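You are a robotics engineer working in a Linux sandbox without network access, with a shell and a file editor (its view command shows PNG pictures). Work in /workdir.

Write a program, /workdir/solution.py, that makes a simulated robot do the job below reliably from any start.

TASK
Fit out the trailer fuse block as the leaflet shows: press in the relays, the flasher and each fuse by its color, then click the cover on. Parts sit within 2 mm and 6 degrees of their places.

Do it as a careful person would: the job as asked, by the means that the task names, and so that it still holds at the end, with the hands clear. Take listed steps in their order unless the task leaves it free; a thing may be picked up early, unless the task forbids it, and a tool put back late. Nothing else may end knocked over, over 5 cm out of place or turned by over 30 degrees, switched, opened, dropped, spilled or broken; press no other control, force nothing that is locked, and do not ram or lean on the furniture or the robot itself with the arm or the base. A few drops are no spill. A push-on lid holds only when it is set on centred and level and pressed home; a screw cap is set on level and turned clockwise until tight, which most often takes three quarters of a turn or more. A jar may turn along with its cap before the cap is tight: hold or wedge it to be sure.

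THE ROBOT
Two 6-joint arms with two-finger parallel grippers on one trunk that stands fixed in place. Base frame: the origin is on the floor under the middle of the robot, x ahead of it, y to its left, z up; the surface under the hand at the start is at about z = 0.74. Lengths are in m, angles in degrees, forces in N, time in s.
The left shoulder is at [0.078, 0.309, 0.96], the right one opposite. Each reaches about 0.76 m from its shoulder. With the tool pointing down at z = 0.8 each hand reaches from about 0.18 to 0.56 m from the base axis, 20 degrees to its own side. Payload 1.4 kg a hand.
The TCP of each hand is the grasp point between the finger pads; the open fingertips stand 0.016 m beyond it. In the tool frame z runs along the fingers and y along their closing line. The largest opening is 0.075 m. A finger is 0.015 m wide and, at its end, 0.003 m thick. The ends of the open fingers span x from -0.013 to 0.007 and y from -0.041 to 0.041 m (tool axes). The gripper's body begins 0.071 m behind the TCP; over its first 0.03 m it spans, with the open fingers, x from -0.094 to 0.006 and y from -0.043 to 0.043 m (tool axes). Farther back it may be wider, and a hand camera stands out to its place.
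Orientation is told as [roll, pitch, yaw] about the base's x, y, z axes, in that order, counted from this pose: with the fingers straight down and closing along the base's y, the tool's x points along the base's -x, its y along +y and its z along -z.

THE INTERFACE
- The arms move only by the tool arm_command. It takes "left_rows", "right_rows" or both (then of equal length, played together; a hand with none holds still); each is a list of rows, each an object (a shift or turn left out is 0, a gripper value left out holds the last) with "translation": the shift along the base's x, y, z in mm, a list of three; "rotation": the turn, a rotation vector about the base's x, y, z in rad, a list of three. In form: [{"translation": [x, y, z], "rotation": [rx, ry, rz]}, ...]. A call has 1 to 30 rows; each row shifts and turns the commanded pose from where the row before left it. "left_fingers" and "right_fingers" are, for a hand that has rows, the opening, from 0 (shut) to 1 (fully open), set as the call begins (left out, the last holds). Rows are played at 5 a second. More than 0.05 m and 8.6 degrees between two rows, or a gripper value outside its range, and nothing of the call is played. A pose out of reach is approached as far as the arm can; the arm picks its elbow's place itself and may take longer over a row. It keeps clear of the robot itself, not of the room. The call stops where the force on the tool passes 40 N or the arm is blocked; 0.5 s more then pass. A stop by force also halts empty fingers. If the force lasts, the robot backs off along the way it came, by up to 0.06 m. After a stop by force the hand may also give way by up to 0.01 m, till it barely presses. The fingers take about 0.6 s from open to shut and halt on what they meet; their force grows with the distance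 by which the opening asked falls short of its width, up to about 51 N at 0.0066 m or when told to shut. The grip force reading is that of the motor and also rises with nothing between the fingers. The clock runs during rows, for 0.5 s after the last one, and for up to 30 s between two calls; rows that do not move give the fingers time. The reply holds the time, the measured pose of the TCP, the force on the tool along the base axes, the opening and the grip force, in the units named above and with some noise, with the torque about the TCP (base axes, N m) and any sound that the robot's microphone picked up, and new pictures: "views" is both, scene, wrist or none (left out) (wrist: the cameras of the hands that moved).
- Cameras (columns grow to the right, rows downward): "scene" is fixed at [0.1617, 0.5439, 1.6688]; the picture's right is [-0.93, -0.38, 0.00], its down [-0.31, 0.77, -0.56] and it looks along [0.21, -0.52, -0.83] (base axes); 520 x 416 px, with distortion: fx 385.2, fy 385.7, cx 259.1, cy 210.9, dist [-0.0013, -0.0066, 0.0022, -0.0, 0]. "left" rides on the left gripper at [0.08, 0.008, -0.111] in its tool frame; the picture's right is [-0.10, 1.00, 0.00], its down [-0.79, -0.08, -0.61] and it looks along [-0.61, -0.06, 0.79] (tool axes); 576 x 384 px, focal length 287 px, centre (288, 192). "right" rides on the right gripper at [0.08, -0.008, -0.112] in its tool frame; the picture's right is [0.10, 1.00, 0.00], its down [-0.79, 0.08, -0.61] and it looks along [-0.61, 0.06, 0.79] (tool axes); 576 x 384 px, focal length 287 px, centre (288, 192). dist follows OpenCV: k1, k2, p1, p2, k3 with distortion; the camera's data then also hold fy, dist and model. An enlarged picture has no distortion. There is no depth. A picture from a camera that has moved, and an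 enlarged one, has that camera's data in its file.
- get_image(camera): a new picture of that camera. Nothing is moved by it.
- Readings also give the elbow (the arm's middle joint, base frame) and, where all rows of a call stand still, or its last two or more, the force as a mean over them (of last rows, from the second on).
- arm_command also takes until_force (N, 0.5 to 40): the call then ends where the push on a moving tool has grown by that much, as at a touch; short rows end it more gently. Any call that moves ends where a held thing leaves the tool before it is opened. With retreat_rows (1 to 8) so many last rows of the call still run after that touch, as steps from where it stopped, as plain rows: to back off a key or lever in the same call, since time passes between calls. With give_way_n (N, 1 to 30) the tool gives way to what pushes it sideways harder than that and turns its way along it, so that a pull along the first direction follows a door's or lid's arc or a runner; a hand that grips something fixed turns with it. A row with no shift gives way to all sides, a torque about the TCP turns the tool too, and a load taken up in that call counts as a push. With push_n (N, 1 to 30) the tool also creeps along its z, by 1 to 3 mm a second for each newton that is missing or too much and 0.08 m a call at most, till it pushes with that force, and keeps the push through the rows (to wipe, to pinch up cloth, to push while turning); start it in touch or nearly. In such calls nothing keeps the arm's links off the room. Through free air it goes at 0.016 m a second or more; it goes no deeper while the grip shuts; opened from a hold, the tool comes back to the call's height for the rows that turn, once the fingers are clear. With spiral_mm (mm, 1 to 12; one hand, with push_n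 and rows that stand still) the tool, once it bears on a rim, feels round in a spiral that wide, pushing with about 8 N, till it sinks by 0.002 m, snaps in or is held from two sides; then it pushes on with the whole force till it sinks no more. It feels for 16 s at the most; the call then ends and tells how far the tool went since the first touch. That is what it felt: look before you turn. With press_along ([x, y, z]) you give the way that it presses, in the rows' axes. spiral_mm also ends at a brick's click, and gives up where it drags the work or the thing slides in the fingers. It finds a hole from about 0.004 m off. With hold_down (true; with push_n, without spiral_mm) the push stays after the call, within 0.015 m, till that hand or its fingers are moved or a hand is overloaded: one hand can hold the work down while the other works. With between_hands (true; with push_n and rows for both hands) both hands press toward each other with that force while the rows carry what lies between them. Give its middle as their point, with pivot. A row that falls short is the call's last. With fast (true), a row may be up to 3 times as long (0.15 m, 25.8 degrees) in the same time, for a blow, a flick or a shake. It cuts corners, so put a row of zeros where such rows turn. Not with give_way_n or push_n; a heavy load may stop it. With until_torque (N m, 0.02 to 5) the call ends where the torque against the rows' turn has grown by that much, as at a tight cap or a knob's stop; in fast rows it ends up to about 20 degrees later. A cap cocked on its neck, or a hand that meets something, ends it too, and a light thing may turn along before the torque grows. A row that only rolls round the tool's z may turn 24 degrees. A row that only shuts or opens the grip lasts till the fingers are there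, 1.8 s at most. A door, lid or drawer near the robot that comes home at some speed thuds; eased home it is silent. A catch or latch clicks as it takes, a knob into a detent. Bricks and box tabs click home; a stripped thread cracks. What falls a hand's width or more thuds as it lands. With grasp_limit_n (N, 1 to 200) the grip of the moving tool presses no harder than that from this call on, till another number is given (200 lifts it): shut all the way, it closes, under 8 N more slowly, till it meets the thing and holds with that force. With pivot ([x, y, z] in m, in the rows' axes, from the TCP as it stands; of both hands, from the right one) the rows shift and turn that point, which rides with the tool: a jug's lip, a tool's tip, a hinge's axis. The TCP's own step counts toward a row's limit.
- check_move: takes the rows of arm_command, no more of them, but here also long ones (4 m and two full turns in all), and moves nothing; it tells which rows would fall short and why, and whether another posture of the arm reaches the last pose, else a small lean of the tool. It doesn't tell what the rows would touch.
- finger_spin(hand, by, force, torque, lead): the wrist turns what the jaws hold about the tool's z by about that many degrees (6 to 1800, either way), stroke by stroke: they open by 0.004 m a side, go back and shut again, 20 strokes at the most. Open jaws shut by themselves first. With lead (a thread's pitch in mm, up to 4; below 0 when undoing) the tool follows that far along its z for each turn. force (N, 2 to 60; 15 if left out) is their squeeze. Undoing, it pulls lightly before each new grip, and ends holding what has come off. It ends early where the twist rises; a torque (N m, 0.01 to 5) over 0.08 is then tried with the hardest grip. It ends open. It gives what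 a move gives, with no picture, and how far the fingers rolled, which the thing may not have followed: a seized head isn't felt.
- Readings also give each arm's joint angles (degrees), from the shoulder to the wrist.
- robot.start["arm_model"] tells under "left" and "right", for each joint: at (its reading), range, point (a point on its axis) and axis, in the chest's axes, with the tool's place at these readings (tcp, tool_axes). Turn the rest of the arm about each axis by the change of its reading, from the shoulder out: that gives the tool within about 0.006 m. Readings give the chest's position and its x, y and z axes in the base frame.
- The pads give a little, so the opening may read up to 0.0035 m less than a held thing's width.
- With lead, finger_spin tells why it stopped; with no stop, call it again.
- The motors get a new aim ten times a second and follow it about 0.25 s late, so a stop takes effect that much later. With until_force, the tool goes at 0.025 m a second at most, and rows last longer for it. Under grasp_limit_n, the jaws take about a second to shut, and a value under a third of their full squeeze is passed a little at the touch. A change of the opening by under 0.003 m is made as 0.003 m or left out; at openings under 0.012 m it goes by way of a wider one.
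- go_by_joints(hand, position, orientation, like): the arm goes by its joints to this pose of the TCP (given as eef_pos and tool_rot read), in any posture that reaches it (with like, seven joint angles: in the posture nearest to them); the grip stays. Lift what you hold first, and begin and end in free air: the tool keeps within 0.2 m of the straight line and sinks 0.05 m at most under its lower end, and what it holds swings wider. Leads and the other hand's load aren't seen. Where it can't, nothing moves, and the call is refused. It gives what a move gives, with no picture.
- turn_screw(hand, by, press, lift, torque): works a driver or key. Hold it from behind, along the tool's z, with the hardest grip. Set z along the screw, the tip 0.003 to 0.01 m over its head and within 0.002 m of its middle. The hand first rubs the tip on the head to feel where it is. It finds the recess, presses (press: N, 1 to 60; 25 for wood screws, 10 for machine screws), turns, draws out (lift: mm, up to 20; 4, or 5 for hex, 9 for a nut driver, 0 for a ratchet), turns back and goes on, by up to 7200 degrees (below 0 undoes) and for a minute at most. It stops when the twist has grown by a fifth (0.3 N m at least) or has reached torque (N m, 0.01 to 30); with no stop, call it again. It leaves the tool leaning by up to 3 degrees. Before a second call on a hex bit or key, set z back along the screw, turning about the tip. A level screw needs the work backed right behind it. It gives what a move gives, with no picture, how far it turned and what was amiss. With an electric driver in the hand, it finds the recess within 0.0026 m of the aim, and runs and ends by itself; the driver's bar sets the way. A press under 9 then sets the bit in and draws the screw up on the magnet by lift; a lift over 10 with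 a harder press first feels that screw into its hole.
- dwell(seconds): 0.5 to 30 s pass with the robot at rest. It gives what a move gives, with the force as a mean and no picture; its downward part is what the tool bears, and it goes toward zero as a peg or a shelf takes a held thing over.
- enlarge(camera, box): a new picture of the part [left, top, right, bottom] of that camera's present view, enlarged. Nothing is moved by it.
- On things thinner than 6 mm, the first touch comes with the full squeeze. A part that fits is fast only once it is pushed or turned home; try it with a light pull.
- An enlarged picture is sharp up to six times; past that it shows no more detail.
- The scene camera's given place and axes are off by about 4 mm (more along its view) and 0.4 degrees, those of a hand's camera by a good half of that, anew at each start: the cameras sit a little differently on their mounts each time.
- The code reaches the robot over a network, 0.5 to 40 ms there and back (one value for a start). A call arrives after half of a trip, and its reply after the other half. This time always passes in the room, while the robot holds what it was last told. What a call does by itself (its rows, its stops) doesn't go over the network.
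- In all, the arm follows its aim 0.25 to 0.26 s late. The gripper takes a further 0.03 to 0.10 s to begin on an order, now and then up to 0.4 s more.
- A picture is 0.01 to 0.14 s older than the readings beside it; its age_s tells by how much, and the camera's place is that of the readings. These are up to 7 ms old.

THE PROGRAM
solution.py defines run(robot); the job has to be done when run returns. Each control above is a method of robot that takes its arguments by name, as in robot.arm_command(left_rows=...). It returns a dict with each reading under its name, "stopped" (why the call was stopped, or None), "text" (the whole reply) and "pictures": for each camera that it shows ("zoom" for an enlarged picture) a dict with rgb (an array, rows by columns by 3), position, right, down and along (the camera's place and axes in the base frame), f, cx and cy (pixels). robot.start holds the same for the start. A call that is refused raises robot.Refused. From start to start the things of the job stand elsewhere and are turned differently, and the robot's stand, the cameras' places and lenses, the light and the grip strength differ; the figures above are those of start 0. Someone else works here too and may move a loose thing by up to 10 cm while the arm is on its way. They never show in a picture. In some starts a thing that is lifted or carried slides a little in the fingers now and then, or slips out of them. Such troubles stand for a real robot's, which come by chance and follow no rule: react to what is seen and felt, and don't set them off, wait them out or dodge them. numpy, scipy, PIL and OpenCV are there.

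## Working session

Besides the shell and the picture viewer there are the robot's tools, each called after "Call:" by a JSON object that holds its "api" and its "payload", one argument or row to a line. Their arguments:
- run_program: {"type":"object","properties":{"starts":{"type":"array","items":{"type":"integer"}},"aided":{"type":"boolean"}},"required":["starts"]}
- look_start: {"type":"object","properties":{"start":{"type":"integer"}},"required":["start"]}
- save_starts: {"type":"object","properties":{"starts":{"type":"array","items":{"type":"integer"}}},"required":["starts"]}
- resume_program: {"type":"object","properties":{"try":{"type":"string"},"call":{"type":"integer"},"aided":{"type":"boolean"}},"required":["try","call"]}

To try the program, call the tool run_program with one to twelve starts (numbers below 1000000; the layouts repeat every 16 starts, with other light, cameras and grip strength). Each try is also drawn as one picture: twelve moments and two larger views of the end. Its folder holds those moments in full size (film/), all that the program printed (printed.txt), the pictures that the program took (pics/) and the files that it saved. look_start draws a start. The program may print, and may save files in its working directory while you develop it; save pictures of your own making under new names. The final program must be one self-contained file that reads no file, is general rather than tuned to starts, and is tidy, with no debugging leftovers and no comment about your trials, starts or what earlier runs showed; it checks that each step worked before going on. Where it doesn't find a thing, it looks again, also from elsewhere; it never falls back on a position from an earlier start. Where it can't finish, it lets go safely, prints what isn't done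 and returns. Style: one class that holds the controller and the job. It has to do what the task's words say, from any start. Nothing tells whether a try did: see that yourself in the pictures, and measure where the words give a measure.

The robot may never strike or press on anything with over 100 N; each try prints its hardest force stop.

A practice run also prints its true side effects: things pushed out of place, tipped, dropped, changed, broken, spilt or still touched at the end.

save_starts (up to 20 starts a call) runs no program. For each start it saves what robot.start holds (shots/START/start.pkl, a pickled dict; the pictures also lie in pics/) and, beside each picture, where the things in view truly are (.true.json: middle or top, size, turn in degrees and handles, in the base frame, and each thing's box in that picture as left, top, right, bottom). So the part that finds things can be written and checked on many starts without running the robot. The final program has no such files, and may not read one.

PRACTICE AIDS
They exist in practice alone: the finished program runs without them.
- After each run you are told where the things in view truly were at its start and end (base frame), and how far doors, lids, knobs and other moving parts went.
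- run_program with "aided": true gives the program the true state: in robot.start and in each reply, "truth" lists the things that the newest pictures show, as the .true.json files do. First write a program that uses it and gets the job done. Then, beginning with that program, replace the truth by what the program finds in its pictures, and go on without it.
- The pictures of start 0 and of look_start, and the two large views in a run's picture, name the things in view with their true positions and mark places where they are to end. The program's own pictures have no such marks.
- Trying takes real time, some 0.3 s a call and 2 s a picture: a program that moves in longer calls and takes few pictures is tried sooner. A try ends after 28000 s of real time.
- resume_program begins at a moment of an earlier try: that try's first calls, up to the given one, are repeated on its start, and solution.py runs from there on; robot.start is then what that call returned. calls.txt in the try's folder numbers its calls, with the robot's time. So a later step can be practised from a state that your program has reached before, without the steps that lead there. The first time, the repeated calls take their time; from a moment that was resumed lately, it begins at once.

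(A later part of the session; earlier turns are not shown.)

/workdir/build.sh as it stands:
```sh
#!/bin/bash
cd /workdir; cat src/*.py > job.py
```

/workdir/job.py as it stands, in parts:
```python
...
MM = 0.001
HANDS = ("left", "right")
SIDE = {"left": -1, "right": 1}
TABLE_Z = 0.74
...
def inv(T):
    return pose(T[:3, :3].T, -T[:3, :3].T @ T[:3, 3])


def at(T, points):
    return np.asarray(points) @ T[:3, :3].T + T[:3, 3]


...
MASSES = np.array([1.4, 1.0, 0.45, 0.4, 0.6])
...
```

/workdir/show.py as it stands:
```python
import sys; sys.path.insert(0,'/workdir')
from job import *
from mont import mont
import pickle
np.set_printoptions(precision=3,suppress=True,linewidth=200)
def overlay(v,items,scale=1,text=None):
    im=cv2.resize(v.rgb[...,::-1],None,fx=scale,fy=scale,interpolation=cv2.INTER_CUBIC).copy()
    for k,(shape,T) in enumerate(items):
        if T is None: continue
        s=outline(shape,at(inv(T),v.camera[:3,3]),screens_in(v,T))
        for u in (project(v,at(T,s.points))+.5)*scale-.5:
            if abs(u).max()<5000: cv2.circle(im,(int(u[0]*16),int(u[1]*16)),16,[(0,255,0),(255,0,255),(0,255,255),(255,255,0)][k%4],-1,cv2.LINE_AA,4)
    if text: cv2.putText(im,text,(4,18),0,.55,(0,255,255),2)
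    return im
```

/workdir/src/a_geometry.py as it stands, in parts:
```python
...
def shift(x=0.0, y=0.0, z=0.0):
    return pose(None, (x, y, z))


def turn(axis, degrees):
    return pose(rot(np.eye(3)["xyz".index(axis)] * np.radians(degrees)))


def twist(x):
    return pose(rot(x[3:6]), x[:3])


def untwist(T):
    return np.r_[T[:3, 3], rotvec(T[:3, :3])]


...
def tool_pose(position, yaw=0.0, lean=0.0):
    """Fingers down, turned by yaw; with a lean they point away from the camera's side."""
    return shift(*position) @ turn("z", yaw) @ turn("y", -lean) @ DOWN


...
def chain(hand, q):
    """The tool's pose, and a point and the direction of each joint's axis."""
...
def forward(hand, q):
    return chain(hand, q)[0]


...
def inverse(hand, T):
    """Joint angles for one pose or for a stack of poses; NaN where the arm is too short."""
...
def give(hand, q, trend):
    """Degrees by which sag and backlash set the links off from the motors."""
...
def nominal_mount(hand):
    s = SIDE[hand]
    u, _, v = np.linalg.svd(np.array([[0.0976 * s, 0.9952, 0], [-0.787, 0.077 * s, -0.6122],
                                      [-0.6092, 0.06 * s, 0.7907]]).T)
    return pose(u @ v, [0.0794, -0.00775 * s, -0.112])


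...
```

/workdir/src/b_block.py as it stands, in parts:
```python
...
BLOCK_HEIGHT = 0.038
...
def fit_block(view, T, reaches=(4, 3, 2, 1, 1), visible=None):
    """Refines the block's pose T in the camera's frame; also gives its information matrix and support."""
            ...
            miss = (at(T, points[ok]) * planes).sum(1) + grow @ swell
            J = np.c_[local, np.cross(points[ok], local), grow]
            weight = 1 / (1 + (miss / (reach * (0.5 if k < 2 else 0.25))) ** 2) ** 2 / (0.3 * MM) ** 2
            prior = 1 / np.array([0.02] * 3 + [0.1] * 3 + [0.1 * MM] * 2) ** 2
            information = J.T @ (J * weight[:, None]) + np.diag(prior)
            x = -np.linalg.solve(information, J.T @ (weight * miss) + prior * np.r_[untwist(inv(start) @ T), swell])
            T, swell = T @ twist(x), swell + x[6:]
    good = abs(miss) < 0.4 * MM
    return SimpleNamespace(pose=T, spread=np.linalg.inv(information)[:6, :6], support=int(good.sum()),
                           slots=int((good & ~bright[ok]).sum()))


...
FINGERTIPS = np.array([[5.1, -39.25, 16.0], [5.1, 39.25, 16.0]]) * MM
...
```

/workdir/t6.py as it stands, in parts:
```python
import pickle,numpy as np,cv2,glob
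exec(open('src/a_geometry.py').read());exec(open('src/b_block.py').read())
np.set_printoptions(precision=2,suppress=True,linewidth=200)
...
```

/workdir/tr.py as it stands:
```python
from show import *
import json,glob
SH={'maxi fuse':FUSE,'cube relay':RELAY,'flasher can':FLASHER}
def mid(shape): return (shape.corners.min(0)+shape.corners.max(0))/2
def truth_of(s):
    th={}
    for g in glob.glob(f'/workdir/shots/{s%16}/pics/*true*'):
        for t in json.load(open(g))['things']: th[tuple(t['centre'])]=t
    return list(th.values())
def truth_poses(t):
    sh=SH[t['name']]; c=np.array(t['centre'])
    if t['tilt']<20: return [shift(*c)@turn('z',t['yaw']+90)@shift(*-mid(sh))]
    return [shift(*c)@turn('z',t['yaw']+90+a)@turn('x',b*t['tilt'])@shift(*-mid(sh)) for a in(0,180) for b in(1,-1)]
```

```bash
cd /workdir; cat > t15.py <<'E'
from tr import *
np.set_printoptions(precision=1,suppress=True,linewidth=220)
obs=pickle.load(open('v/obs.pkl','rb'))
def cal(S,O,doubt,w=1,mode=0):
    sight=S['sightings']; n=len(doubt)
    slop = np.diag(np.r_[[0.6 * MM] * 3, [np.radians(0.12)] * 3] ** 2)
    whiten = [np.linalg.inv(np.linalg.cholesky(slop + s.fit.spread)) for s in sight]
    def tool(y,h,links):
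        T=forward(h,links+y[:6])
        if mode: T[:3,3]=forward(h,links+y[15:21])[:3,3]
        return shift(*y[12:15])@T
    def cam(y,h,links): return tool(y,h,links)@nominal_mount(h)@twist(y[6:12])
    def misfit(x,split=False):
        block=shift(*x[:3])@turn('z',x[3]); Y=dict(zip(HANDS,x[4:].reshape(2,n)))
        out = [x[4:] / np.tile(doubt, 2), [(x[2] - TABLE_Z - BLOCK_HEIGHT) / (1.0 * MM), x[3] / 10]]
        a=np.concatenate([W @ untwist(inv(cam(Y[s.hand],s.hand,s.links) @ s.fit.pose) @ block) for s, W in zip(sight, whiten)])
        b=[]
        for h,links,c,uv,sc in O:
            p=at(inv(cam(Y[h],h,links)),c); b.append((p[:2]-uv*p[2])/MM)
        b=np.concatenate(b)
        if split: return a,b
        for hand, arm in S['arms'].items():
            if arm.fingertips is not None:
                tips = at(inv(nominal_mount(hand)@twist(Y[hand][6:12])), FINGERTIPS)
                out.append((tips[:, :2] / tips[:, 2:] - arm.fingertips).ravel() / 0.0015)
        return np.concatenate(out+[a,b*w])
    r=least_squares(misfit, np.r_[S['block'][:3, 3], 0, np.zeros(2*n)],x_scale=np.r_[[MM] * 3, 1, doubt, doubt],loss='soft_l1',f_scale=3); x=r.x
    a,b=misfit(x,True)
    print('  ',(x[:3]*1000).round(1),x[3].round(2),'cost %.0f rms %.2f parts med %.2f'%(r.cost,a.std(),np.median(abs(b))),np.linalg.norm(a.reshape(-1,6),axis=1))
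    for h,y in zip(HANDS,x[4:].reshape(2,n)):
        q=inverse(h,tool_pose((.38,-.14*SIDE[h],.8)))
        print('       ',y[:6],'m',y[6:9]/MM,'base',y[12:15]/MM,'dp',y[15:21],'tcp',(tool(y,h,q+give(h,q,0))-forward(h,q))[:3,3]/MM)
e=1e-7
for s in obs:
    S=pickle.load(open(f'runs/015_start{s}/state_end.pkl','rb')); print(s)
    J=np.r_[.7,.7,.7,4,4,4, [1.7 * MM] * 3, [np.radians(0.25)] * 3]
    cal(S,obs[s],np.r_[J,[.015]*3,[e]*6])
    cal(S,obs[s],np.r_[J,[e]*3,[1]*6],mode=1)
E
python3 t15.py
```

```text
2
   [547.9 -82.3 777.6] -0.32 cost 102 rms 1.41 parts med 0.67 [2.6 3.  1.5 2.6 4.6 2.2 3.5 3.2 4.3 5.2]
        [-0.2  0.1 -1.1 -4.4 -1.5 -2.5] m [-0.3  1.2 -3.7] base [-19.    2.4   2.9] dp [ 0. -0.  0. -0.  0.  0.] tcp [ 0.1 -7.1 -0.2]
        [-0.6 -0.4  0.8  0.1  0.6 -8.2] m [ 0.3 -0.4 -0. ] base [2.5 9.6 4.6] dp [ 0.  0.  0. -0. -0.  0.] tcp [-1.6 -4.9  1.1]
   [549.  -80.5 775. ] 0.65 cost 168 rms 2.14 parts med 0.91 [3.1 4.  4.  3.5 5.7 4.8 2.5 3.4 9.5 7.6]
        [-0.3 -0.1 -0.1 -5.2 -0.9 -1.8] m [-0.4  1.4 -2.8] base [-0.  0. -0.] dp [ 0.4 -1.2  0.6 -1.2 -2.2 -2.5] tcp [-2.2 -7.1  1.8]
        [ 0.1  0.   0.   0.3  0.6 -8.6] m [ 0.3 -0.4  0.5] base [0. 0. 0.] dp [ 0.1 -0.1 -0.2 -0.7 -0.1 -7.1] tcp [ 1.  -4.  -2.8]
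5
   [ 498.8 -179.5  776.7] 0.15 cost 108 rms 1.72 parts med 0.49 [3.6 3.9 1.7 3.8 4.4 5.9 5.3 6.1 3.1 3.9 2.5]
        [-0.2 -0.4 -0.9 -1.7  0.4 -0. ] m [ 1.4 -1.5 -1.1] base [-11.3  -0.2  -1. ] dp [-0.  0.  0.  0.  0. -0.] tcp [ 0.3 -2.5 -0.5]
        [-0.8 -1.1 -0.6  2.8 -2.2  2.4] m [-1.  -0.8 -0.6] base [10.6 -4.3 -5.2] dp [ 0. -0.  0. -0.  0. -0.] tcp [ 2.8 -4.2  2.6]
   [ 497.9 -180.2  776.3] -0.09 cost 178 rms 2.12 parts med 0.86 [3.2 6.2 3.6 4.2 8.8 6.7 6.5 5.4 2.8 3.6 1.3]
        [-0.2 -0.1 -0.1 -3.   0.5 -0.4] m [ 1.1 -1.5  0.2] base [-0.  0. -0.] dp [ 0.6 -0.9 -0.5  0.2  0.2  0.8] tcp [-0.2 -4.3  3.2]
        [-1.   0.   0.   0.9 -2.2  2.3] m [-0.8 -0.7  0.6] base [ 0.  0. -0.] dp [-2.  -0.1 -1.2  1.5 -2.4  2.3] tcp [ 1.4 -3.7  2.6]
9
   [ 598.5 -279.6  776.1] 0.05 cost 227 rms 1.40 parts med 0.52 [4.9 2.3 4.  2.3 4.7 3.5 2.6 1.8]
        [ 0.4 -2.2  2.  -6.1  3.2  5.2] m [ 1.1 -0.6  1.6] base [-17.6  -2.4   0.5] dp [ 0. -0.  0.  0. -0. -0.] tcp [-0.6 -6.6 -0.4]
        [ 0.2 -0.5  0.7 -0.1 -0.6 -0.2] m [ 1.8 -0.6  1.6] base [ 4.2 -3.2  3.3] dp [-0.  0. -0. -0.  0.  0.] tcp [-2.4 -2.9  0.8]
   [ 596.7 -280.5  774.6] -0.56 cost 251 rms 1.38 parts med 1.05 [4.6 2.4 4.4 2.1 4.2 3.8 2.7 1.4]
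        [ 2.  -0.2 -0.2 -5.5  3.7  6.1] m [ 2.1 -1.8  2.3] base [-0.  0.  0.] dp [ 1.1 -2.7  2.5 -3.9  0.2  2.4] tcp [ 1.4 -9.4  2.4]
        [-0.6 -0.  -0.  -0.  -0.5 -0.2] m [ 1.5 -0.6  1.9] base [ 0. -0.  0.] dp [-0.3 -0.4  0.1  0.  -1.  -1.1] tcp [-3.1 -1.  -1.1]
12
   [ 402.1 -132.3  777.6] -0.25 cost 476 rms 3.83 parts med 2.36 [ 8.4 12.3  9.2 10.   6.5  7.6 13.1  6.2 10.6 10.4  5.9]
        [ 0.3  0.1  1.8 -2.9 -2.4  2.8] m [-1.  -1.4 -7.8] base [ 9.3  7.9 10.7] dp [ 0.  0. -0. -0.  0.  0.] tcp [ 2.9 -1.1  0.1]
        [ 0.9 -0.4  2.5 -0.5  1.4 -0.4] m [ 1.2 -0.4 -4.5] base [19.4 -1.8  8.1] dp [-0.  0.  0.  0.  0. -0.] tcp [ 3.7 -7.5 -1.1]
   [ 401.4 -135.2  777.1] -0.6 cost 607 rms 4.08 parts med 2.07 [ 9.8 15.2  8.   9.9  8.4  8.7 13.3  6.4 11.4  7.8  7.3]
        [ 0.1 -0.  -0.  -1.  -2.   2.3] m [-0.4 -1.9 -7.6] base [0. 0. 0.] dp [-0.5 -0.1 -0.  -1.  -1.6  1.5] tcp [ 1.  -3.2 -3. ]
        [-1.5  0.   0.   1.6  1.2 -2.3] m [ 0.8 -1.  -4.3] base [0. 0. 0.] dp [-1.  -2.8  3.7 -5.   1.4 -1.2] tcp [ 6.2 -9.4 -1.9]
```

```bash
cd /workdir; cat > t16.py <<'E'
from tr import *
for s in range(16):
    r=pickle.load(open(f'shots/{s}/start.pkl','rb'))
    print(s,[{k:v for k,v in r['pictures'][h].items() if k not in('rgb','position','right','down','along')} for h in HANDS], r['left_finger_gap'],r['right_finger_gap'])
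for s in(2,5,9,12):
    S=pickle.load(open(f'runs/015_start{s}/state_end.pkl','rb'))
    print(s,[np.linalg.norm(np.diff(a.fingertips,axis=0)).round(4) for a in S['arms'].values()],[x.fit.support for x in S['sightings']])
E
python3 t16.py; cat runs/015_start12/pics/0{10,11}*.json | head -c 1500
```

```text
0 [{'f': 286.6, 'cx': 288.0, 'cy': 192.0, 'age_s': 0.044}, {'f': 286.6, 'cx': 288.0, 'cy': 192.0, 'age_s': 0.02}] 0.075 0.075
1 [{'f': 286.6, 'cx': 288.0, 'cy': 192.0, 'age_s': 0.111}, {'f': 286.6, 'cx': 288.0, 'cy': 192.0, 'age_s': 0.112}] 0.0749 0.0749
2 [{'f': 286.6, 'cx': 288.0, 'cy': 192.0, 'age_s': 0.046}, {'f': 286.6, 'cx': 288.0, 'cy': 192.0, 'age_s': 0.03}] 0.0751 0.0751
3 [{'f': 286.6, 'cx': 288.0, 'cy': 192.0, 'age_s': 0.043}, {'f': 286.6, 'cx': 288.0, 'cy': 192.0, 'age_s': 0.037}] 0.0749 0.0749
4 [{'f': 286.6, 'cx': 288.0, 'cy': 192.0, 'age_s': 0.042}, {'f': 286.6, 'cx': 288.0, 'cy': 192.0, 'age_s': 0.048}] 0.075 0.075
5 [{'f': 286.6, 'cx': 288.0, 'cy': 192.0, 'age_s': 0.043}, {'f': 286.6, 'cx': 288.0, 'cy': 192.0, 'age_s': 0.041}] 0.0749 0.0749
6 [{'f': 286.6, 'cx': 288.0, 'cy': 192.0, 'age_s': 0.099}, {'f': 286.6, 'cx': 288.0, 'cy': 192.0, 'age_s': 0.09}] 0.075 0.075
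7 [{'f': 286.6, 'cx': 288.0, 'cy': 192.0, 'age_s': 0.039}, {'f': 286.6, 'cx': 288.0, 'cy': 192.0, 'age_s': 0.047}] 0.075 0.075
8 [{'f': 286.6, 'cx': 288.0, 'cy': 192.0, 'age_s': 0.026}, {'f': 286.6, 'cx': 288.0, 'cy': 192.0, 'age_s': 0.025}] 0.075 0.075
9 [{'f': 286.6, 'cx': 288.0, 'cy': 192.0, 'age_s': 0.079}, {'f': 286.6, 'cx': 288.0, 'cy': 192.0, 'age_s': 0.074}] 0.0749 0.0749
10 [{'f': 286.6, 'cx': 288.0, 'cy': 192.0, 'age_s': 0.02}, {'f': 286.6, 'cx': 288.0, 'cy': 192.0, 'age_s': 0.047}] 0.0751 0.0751
11 [{'f': 286.6, 'cx': 288.0, 'cy': 192.0, 'age_s': 0.128}, {'f': 286.6, 'cx': 288.0, 'cy': 192.0, 'age_s': 0.125}] 0.0749 0.0749
12 [{'f': 286.6, 'cx': 288.0, 'cy': 192.0, 'age_s': 0.132}, {'f': 286.6, 'cx': 288.0, 'cy': 192.0, 'age_s': 0.123}] 0.0749 0.0749
13 [{'f': 286.6, 'cx': 288.0, 'cy': 192.0, 'age_s': 0.028}, {'f': 286.6, 'cx': 288.0, 'cy': 192.0, 'age_s': 0.023}] 0.0751 0.0751
14 [{'f': 286.6, 'cx': 288.0, 'cy': 192.0, 'age_s': 0.044}, {'f': 286.6, 'cx': 288.0, 'cy': 192.0, 'age_s': 0.028}] 0.0749 0.0749
15 [{'f': 286.6, 'cx': 288.0, 'cy': 192.0, 'age_s': 0.043}, {'f': 286.6, 'cx': 288.0, 'cy': 192.0, 'age_s': 0.041}] 0.075 0.075
2 [np.float64(0.5259), np.float64(0.5369)] [147, 297, 236, 294, 220, 232, 209, 283, 268, 282]
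5 [np.float64(0.5294), np.float64(0.5298)] [154, 249, 245, 272, 304, 277, 248, 257, 308, 306, 288]
9 [np.float64(0.5413), np.float64(0.5446)] [162, 262, 190, 303, 253, 267, 300, 308]
12 [np.float64(0.5119), np.float64(0.5241)] [290, 277, 218, 269, 261, 271, 234, 225, 290, 278, 300]
{"position": [0.3815, -0.1738, 1.0082], "right": [-0.9894, 0.1452, 0.0076], "down": [0.1281, 0.8449, 0.5193], "along": [0.069, 0.5147, -0.8545], "f": 286.6, "cx": 288.0, "cy": 192.0, "age_s": 0.111}cat: 'runs/015_start12/pics/010*.json': No such file or directory
```

```bash
cd /workdir
python3 - <<'E'
import re
p='src/b_block.py'; s=open(p).read()
s=s.replace("""    return SimpleNamespace(pose=T, spread=np.linalg.inv(information)[:6, :6], support=int(good.sum()),
                           slots=int((good & ~bright[ok]).sum()))""","""    grown = points[ok] + normals[ok] * np.where(bright[ok], *swell)[:, None]
    return SimpleNamespace(pose=T, spread=np.linalg.inv(information)[:6, :6], support=int(good.sum()),
                           slots=int((good & ~bright[ok]).sum()), points=grown[good], planes=planes[good])""")
open(p,'w').write(s)
E
./build.sh; cat > t15.py <<'E'
from tr import *
np.set_printoptions(precision=1,suppress=True,linewidth=220)
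obs=pickle.load(open('v/obs.pkl','rb'))
def cal(S,sight,O,doubt,w=1):
    n=len(doubt); m=len(sight)
    def tool(y,h,links): return shift(*y[12:15])@forward(h,links+y[:6])
    def cam(y,h,links): return tool(y,h,links)@nominal_mount(h)@twist(y[6:12])
    def lens(y,p):
        u=p[...,:2]/p[...,2:]
        u=u*(1+y[15]+y[18]*(u*u).sum(-1,keepdims=True))+y[16:18]
        return np.concatenate([u*p[...,2:],p[...,2:]],-1)
    sl=np.r_[[.6*MM]*3,[np.radians(.12)]*3]
    def misfit(x,split=False):
        block=shift(*x[:3])@turn('z',x[3]); Y=dict(zip(HANDS,x[4:4+2*n].reshape(2,n))); Z=x[4+2*n:].reshape(m,6)
        out = [x[4:4+2*n] / np.tile(doubt, 2), [(x[2] - TABLE_Z - BLOCK_HEIGHT) / (1.0 * MM), x[3] / 10],(Z/sl).ravel()]
        a=np.concatenate([(lens(Y[s.hand],at(inv(cam(Y[s.hand],s.hand,s.links))@block@twist(z),s.fit.points))*s.fit.planes).sum(1)/(.3*MM) for s,z in zip(sight,Z)])
        b=[]
        for h,links,c,uv,sc in O:
            p=lens(Y[h],at(inv(cam(Y[h],h,links)),c)); b.append((p[:2]-uv*p[2])/MM)
        b=np.concatenate(b); b=b/np.sqrt(1+(b/3)**2)
        if split: return a,b,Z/sl
        for hand, arm in S['arms'].items():
            tips = lens(Y[hand],at(inv(nominal_mount(hand)@twist(Y[hand][6:12])), FINGERTIPS))
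            out.append((tips[:, :2] / tips[:, 2:] - arm.fingertips).ravel() / 0.0015)
        return np.concatenate(out+[a,b*w])
    r=least_squares(misfit, np.r_[S['block'][:3, 3], 0, np.zeros(2*n+6*m)],x_scale=np.r_[[MM] * 3, 1, doubt, doubt,np.tile(sl,m)],max_nfev=8); x=r.x
    a,b,Z=misfit(x,True)
    print('  ',(x[:3]*1000).round(1),x[3].round(2),'cost %.0f edge %.3f slop %.2f parts med %.2f'%(r.cost,a.std()*.3,Z.std(),np.median(abs(b))))
    for h,y in zip(HANDS,x[4:4+2*n].reshape(2,n)):
        q=inverse(h,tool_pose((.38,-.14*SIDE[h],.8)))
        print('       ',y[:6],'m',y[6:9]/MM,'base',y[12:15]/MM,'lens%',y[15:19]*100,'tcp',(tool(y,h,q+give(h,q,0))-forward(h,q))[:3,3]/MM)
e=1e-7
for s in obs:
    S=pickle.load(open(f'runs/015_start{s}/state_end.pkl','rb')); print(s)
    V=[v for v in pickle.load(open(f'runs/015_start{s}/views.pkl','rb')) if v.who=='learn_arm']
    sight=[]
    for g in S['sightings'][1:]:
        v=[v for v in V if v.f>300 and v.hand==g.hand and abs(v.motors+give(v.hand,v.motors,v.trend)-g.links).max()<1e-6][0]
        g.fit=fit_block(v,g.fit.pose,(1,1)); sight.append(g)
    J=np.r_[.5,.5,.5,4,4,4, [1.7 * MM] * 3, [np.radians(0.25)] * 3,[.015]*3]
    cal(S,sight,obs[s],np.r_[J,.03,e,e,e])
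    cal(S,sight,obs[s],np.r_[J,.03,.02,.02,.03])
E
time python3 t15.py
```

```text
2
   [547.8 -82.2 777.4] -0.61 cost 270 edge 0.119 slop 1.29 parts med 0.74
        [-0.2 -0.2 -0.6 -4.7 -1.4 -2.7] m [-0.2  1.4 -3.5] base [-18.9   2.6   2.1] lens% [ 0.1 -0.  -0.  -0. ] tcp [-1.  -6.5 -0.5]
        [-0.7 -0.7  0.5  0.7  0.6 -8. ] m [ 0.3 -0.1 -0.3] base [ 2.5 10.6  1.2] lens% [ 0.3  0.  -0.   0. ] tcp [-1.2 -4.2  0.8]
   [547.8 -82.2 777.3] -0.59 cost 268 edge 0.119 slop 1.29 parts med 0.80
        [-0.2 -0.2 -0.6 -4.7 -1.4 -2.6] m [-0.2  1.3 -3.1] base [-18.8   2.6   1.6] lens% [-0.1  0.  -0.1 -0.3] tcp [-0.9 -6.5 -0.9]
        [-0.8 -0.7  0.5  0.7  0.6 -8.1] m [ 0.3 -0.2 -0.3] base [ 2.5 10.7  1.1] lens% [ 0.3  0.1 -0.2  0.2] tcp [-1.2 -4.1  0.7]
5
   [ 499.  -179.9  777. ] 0.16 cost 355 edge 0.127 slop 1.54 parts med 0.66
        [-0.3 -0.5 -1.  -1.7  0.4 -0. ] m [ 1.4 -1.3 -1.6] base [-12.   -0.5  -0.9] lens% [0.5 0.  0.  0. ] tcp [-0.1 -2.4  0.1]
        [-0.7 -1.3 -0.7  3.  -2.1  2.6] m [-0.9 -0.9 -0.5] base [10.7 -5.4 -6.3] lens% [-0. -0.  0.  0.] tcp [ 2.9 -4.6  2.7]
   [ 499.  -180.   776.9] 0.13 cost 352 edge 0.127 slop 1.53 parts med 0.59
        [-0.2 -0.5 -1.  -1.7  0.4 -0. ] m [ 1.4 -1.2 -1.8] base [-11.8  -0.3  -1.2] lens% [ 0.5  0.1  0.5 -0.4] tcp [ 0.  -2.4  0. ]
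        [-0.6 -1.3 -0.7  3.  -2.2  2.6] m [-0.9 -0.8 -0.6] base [10.7 -5.9 -6.4] lens% [ 0.  -0.2  0.1 -0. ] tcp [ 2.8 -4.7  2.7]
9
   [ 598.9 -279.7  777.1] 0.08 cost 201 edge 0.112 slop 1.06 parts med 0.61
        [-0.2 -0.7  0.3 -5.9  3.   4.8] m [ 1.2 -0.1  1.2] base [-25.5  -3.5   5.5] lens% [ 0.4 -0.  -0.  -0. ] tcp [-1.1 -7.   1.5]
        [-0.4 -0.5  0.6 -0.1 -0.7 -0.8] m [ 1.6 -0.5  1.2] base [4.6 1.9 4.2] lens% [ 0.3 -0.  -0.  -0. ] tcp [-0.4 -1.1  1.8]
   [ 598.9 -279.5  777. ] 0.1 cost 197 edge 0.111 slop 1.02 parts med 0.60
        [-0.2 -0.7  0.4 -5.9  2.9  4.8] m [ 1.3 -0.6  1.3] base [-24.5  -3.6   5.3] lens% [ 0.4  0.  -0.5  0.2] tcp [-0.8 -7.2  1.3]
        [-0.4 -0.5  0.7 -0.1 -0.7 -0.8] m [ 1.6 -0.7  2. ] base [4.8 2.  3.9] lens% [-0.  -0.2 -0.4 -0.1] tcp [-0.2 -0.9  1.5]
12
   [ 402.3 -129.1  778.5] -0.61 cost 759 edge 0.140 slop 3.37 parts med 2.31
        [-0.6 -0.3  1.6 -2.5 -2.3  1.7] m [-0.6 -1.3 -8.7] base [2.2 5.8 7.1] lens% [ 0.4 -0.  -0.  -0. ] tcp [-0.8  2.6 -0.3]
        [-0.8 -0.3  1.9  0.1  1.2 -1.8] m [ 1.2 -0.3 -4.7] base [14.2 10.9  7.2] lens% [ 0.1  0.  -0.  -0. ] tcp [ 4.1 -4.2 -0.3]
   [ 402.6 -127.2  778.2] -0.51 cost 747 edge 0.142 slop 3.32 parts med 2.06
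        [-0.7 -0.2  1.6 -2.7 -2.3  1.7] m [-0.6 -1.4 -7. ] base [1.7 7.4 7.4] lens% [-0.1  0.1 -0.7 -0.6] tcp [-0.9  4.5 -0.8]
        [-0.8 -0.3  1.8  0.2  1.2 -1.8] m [ 1.2 -0.7 -3.2] base [14.6 12.8  6. ] lens% [-0.6  0.  -0.7 -0.1] tcp [ 4.6 -2.3 -1.2]
real	0m45.474s
user	0m51.864s
sys	0m0.316s
```

```bash
cd /workdir
python3 - <<'E'
p='src/b_block.py'; s=open(p).read()
s=s.replace("""    grown = points[ok] + normals[ok] * np.where(bright[ok], *swell)[:, None]
""","").replace(", points=grown[good], planes=planes[good])",")")
open(p,'w').write(s)
E
./build.sh; cat > t15.py <<'E'
from tr import *
np.set_printoptions(precision=1,suppress=True,linewidth=220)
obs=pickle.load(open('v/obs.pkl','rb'))
def loads(hand,q):
    T, points, axes = chain(hand, q)
    centres = np.vstack([(points[1:4] + points[2:5]) / 2, points[4] + np.outer([0.03, 0.08], T[:3, 2])])
    weights = np.outer(MASSES, [0, 0, -9.81])
    return np.array([axes[j] @ np.cross(centres - points[j], weights)[max(j - 1, 0):].sum(0) for j in range(6)])
def cal(S,V,O,doubt,w=1):
    sight=S['sightings']; n=len(doubt)
    slop = np.diag(np.r_[[0.6 * MM] * 3, [np.radians(0.12)] * 3] ** 2)
    whiten = [np.linalg.inv(np.linalg.cholesky(slop + s.fit.spread)) for s in sight]
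    memo={}
    def tool(y,h,links):
        k=links.tobytes()
        if k not in memo:
            v=[v for v in V if v.hand==h and abs(v.motors+give(v.hand,v.motors,v.trend)-links).max()<1e-6][0]
            L=loads(h,v.motors); memo[k]=(L,np.clip(L/.1-v.trend,-1,1))
        L,P=memo[k]
        return shift(*y[12:15])@forward(h,links+y[:6]+y[15:21]*L+y[21:27]*P+y[27:33]*np.radians(links-[10,30,90,50,90,0]))
    def cam(y,h,links): return tool(y,h,links)@nominal_mount(h)@twist(y[6:12])
    def misfit(x,split=False):
        block=shift(*x[:3])@turn('z',x[3]); Y=dict(zip(HANDS,x[4:].reshape(2,n)))
        out = [x[4:] / np.tile(doubt, 2), [(x[2] - .777) / (.5 * MM), x[3] / 10]]
        a=np.concatenate([W @ untwist(inv(cam(Y[s.hand],s.hand,s.links) @ s.fit.pose) @ block) for s, W in zip(sight, whiten)])
        b=[]
        for h,links,c,uv,sc in O:
            p=at(inv(cam(Y[h],h,links)),c); b.append((p[:2]-uv*p[2])/MM)
        b=np.concatenate(b); b=b/np.sqrt(1+(b/3)**2)
        if split: return a,b
        for hand, arm in S['arms'].items():
            tips = at(inv(nominal_mount(hand)@twist(Y[hand][6:12])), FINGERTIPS)
            out.append((tips[:, :2] / tips[:, 2:] - arm.fingertips).ravel() / 0.0015)
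        return np.concatenate(out+[a,b*w])
    r=least_squares(misfit, np.r_[S['block'][:3, 3], 0, np.zeros(2*n)],x_scale=np.r_[[MM] * 3, 1, doubt, doubt],max_nfev=8); x=r.x
    a,b=misfit(x,True)
    print('  ',(x[:3]*1000).round(1),x[3].round(2),'cost %.0f rms %.2f parts med %.2f'%(r.cost,a.std(),np.median(abs(b))))
    for h,y in zip(HANDS,x[4:].reshape(2,n)):
        print('       ',y[:6],'m',y[6:9]/MM,np.degrees(y[9:12]),'base',y[12:15]/MM,*[(k,(y[i:i+6]*10).round(1)) for k,i in(('sag',15),('play',21),('scale',27)) if doubt[i+3]>1e-5])
e=1e-7
for s in (12,5,2):
    S=pickle.load(open(f'runs/015_start{s}/state_end.pkl','rb')); print(s)
    V=pickle.load(open(f'runs/015_start{s}/views.pkl','rb'))
    J=np.r_[.5,.5,.5,4,4,4, [1.7 * MM] * 3, [np.radians(0.25)] * 3,[.015]*3]
    cal(S,V,obs[s],np.r_[J,e,.1,.1,1,1,1,[e]*12])
    cal(S,V,obs[s],np.r_[J,[e]*6,[.3]*6,[e]*6])
    cal(S,V,obs[s],np.r_[J,[e]*12,[1]*6])
    cal(S,V,obs[s],np.r_[J[:6],[4*MM]*3,[.02]*3,J[12:],[e]*18])
E
time python3 t15.py | sed 's/array//g'
```

```text
12
   [ 398.7 -132.1  777.3] -0.79 cost 386 rms 2.89 parts med 1.78
        [-0.3  0.1  0.7 -2.  -2.2  1.7] m [-0.5 -1.8 -6.9] [-0.3  0.2  0.3] base [1.4 3.1 2.4] ('sag', ([-0. , -0.9,  1.5,  8. , 25.7,  0. ]))
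        [-1.2  0.4  0.8  0.6  0.9 -2. ] m [ 2.5 -0.3 -3.5] [ 0.2 -0.5 -0.1] base [7.9 8.5 4.1] ('sag', ([-0. , -0.8,  0.3, 15.4,  9.6,  0. ]))
   [ 399.1 -134.3  776.9] -1.0 cost 203 rms 1.73 parts med 1.56
        [-0.3 -0.6  1.3 -1.8 -2.2  2.1] m [-0.4 -1.9 -6.4] [-0.4  0.2  0.2] base [1.9 2.3 3.5] ('play', ([ 0.8, -2.2,  4.5, -3.8,  4.6,  8.4]))
        [-0.4 -0.4  0.8  0.8  1.3 -0.7] m [ 1.6 -0.6 -2.8] [ 0.1 -0.3 -0. ] base [10.4  2.9  2.9] ('play', ([ 1. , -1.6,  2.9,  5.5,  2.9,  8.2]))
   [ 400.  -129.7  777.4] -0.08 cost 275 rms 2.23 parts med 1.30
        [-0.8 -0.2  0.3 -0.9 -2.1  2. ] m [-0.4 -1.9 -6.8] [-0.3  0.1  0.3] base [-2.6  5.2  1.9] ('scale', ([  0.1,   8.2,  13.5,   1.7, -13.4,  -5.6]))
        [-1.1 -1.   1.2  1.4  0.9 -2.3] m [ 2.2 -0.2 -3.9] [ 0.3 -0.4 -0.1] base [12.4  9.5  0.6] ('scale', ([  9.2,  -3.6,  -2.7, -18.4,  -1.4,  -7.6]))
   [ 401.6 -129.6  777.2] -0.73 cost 509 rms 3.44 parts med 2.34
        [-0.5 -0.3  1.5 -2.4 -2.3  1.8] m [-0.6 -1.4 -8.5] [-0.3  0.2  0.4] base [2.9 5.6 5.5]
        [-0.9 -0.2  1.9  0.1  1.3 -1.6] m [ 1.5 -0.4 -4.8] [ 0.  -0.2  0. ] base [13.6 11.1  6.2]
5
   [ 498.8 -179.5  776.7] 0.16 cost 93 rms 1.39 parts med 0.47
        [-0.3 -0.6 -0.5 -1.9  0.4 -0. ] m [ 1.6 -1.6 -1. ] [-0.1 -0.2  0.2] base [-12.6  -0.1   0.1] ('sag', ([ -0. ,   0.4,  -1. ,  -0.1, -12.8,   0. ]))
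        [-0.6 -0.1 -0.1  1.9 -2.1  2.7] m [-1.2 -0.9 -1. ] [-0.4  0.3 -0.1] base [ 9.7 -5.9 -0.1] ('sag', ([ 0. , -0.4, -0.1, -7.9, -9.7,  0. ]))
   [ 498.9 -179.2  777. ] 0.19 cost 80 rms 1.24 parts med 0.52
        [-0.4 -0.2 -0.7 -2.   0.4 -0.3] m [ 1.4 -1.4 -0.9] [ 0.  -0.2  0.2] base [-13.4  -0.7   0.5] ('play', ([ 0.4, -0.6, -2.5,  0.5, -1.5, -2.2]))
        [-0.5 -0.7 -0.1  2.3 -2.1  2.6] m [-0.9 -0.6 -1.2] [-0.3  0.2 -0.1] base [11.1 -5.8 -3.4] ('play', ([-0.7, -2.6, -0.4, -1.6, -2.1, -1.9]))
   [ 498.8 -179.2  776.9] 0.1 cost 70 rms 1.19 parts med 0.38
        [-0.1  0.1 -0.6 -2.7  0.4 -0.1] m [ 1.6 -1.5 -0.5] [-0.1 -0.3  0.3] base [-12.8   0.5   3.6] ('scale', ([-3.1, -5.5, -5.3, -0.4,  3.9,  1.9]))
        [-0.6  0.  -0.2  1.4 -2.1  2.7] m [-1.1 -0.9 -1.1] [-0.4  0.3 -0.1] base [ 8.4 -5.4  2.8] ('scale', ([-1.7, -3.3,  2.1,  8. ,  5.6,  3.6]))
   [ 498.8 -179.8  776.7] 0.16 cost 117 rms 1.64 parts med 0.58
        [-0.3 -0.4 -1.  -1.7  0.4  0.2] m [ 1.8 -1.5 -0.8] [ 0.  -0.3  0.4] base [-11.8  -0.4  -1. ]
        [-0.6 -1.1 -0.5  2.7 -2.1  2.8] m [-1.3 -1.  -0.6] [-0.3  0.3 -0.2] base [10.8 -5.8 -4.5]
2
   [547.4 -82.2 777. ] -0.51 cost 84 rms 1.26 parts med 0.79
        [-0.3 -0.1 -0.5 -4.7 -1.4 -2.7] m [-0.2  1.3 -3.2] [0.1 0.  0.1] base [-19.5   1.5   0.9] ('sag', ([ 0. , -0.2, -0.2,  4. ,  3.1, -0. ]))
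        [-0.8 -0.4 -0.1  0.8  0.6 -8.3] m [ 0.3 -0.3  0.2] [-0.  -0.1 -0.2] base [ 0.9 11.3 -0.5] ('sag', ([ 0. , -0.2,  0.2,  6.3, -4.7,  0. ]))
   [547.7 -81.7 777. ] -0.4 cost 81 rms 1.20 parts med 0.85
        [-0.3 -0.4 -0.4 -4.5 -1.4 -2.6] m [-0.1  1.3 -3.4] [ 0.2 -0.   0. ] base [-19.    1.3  -0.7] ('play', ([-1. , -1.5, -1.5,  1.8, -0.1,  0.3]))
        [-0.5 -0.4  0.4  0.3  0.6 -7.9] m [ 0.2 -0.2 -0. ] [-0.  -0.  -0.2] base [2.3 9.1 2.3] ('play', ([-0.4, -1.3,  1.4,  0.5, -0.7,  1.5]))
   [547.3 -82.8 777.1] -0.77 cost 80 rms 1.15 parts med 0.68
        [-0.3 -0.3 -0.5 -4.5 -1.5 -2.8] m [-0.2  1.3 -3.4] [0.1 0.  0.1] base [-17.7   1.7   0.4] ('scale', ([ 3.6, -7.8, -5.1, -2.6, -0.6,  0.2]))
        [-1.1 -0.6 -0.1  1.1  0.6 -8.2] m [ 0.3 -0.3  0. ] [-0.  -0.  -0.2] base [ 0.1 12.9 -1. ] ('scale', ([ 2.6, -0.5, -0.6, -5.3,  4.5, -0.9]))
   [547.7 -82.3 776.9] -0.6 cost 90 rms 1.31 parts med 0.63
        [-0.1 -0.2 -0.5 -4.7 -1.4 -2.6] m [-0.1  1.4 -3.6] [ 0.1 -0.   0.1] base [-18.7   2.6   2.1]
        [-0.9 -0.5  0.5  0.4  0.6 -8.1] m [ 0.1 -0.4  0.1] [-0.1  0.  -0.3] base [ 1.5 11.5  2.7]
real	0m59.714s
user	1m7.848s
sys	0m0.145s
```

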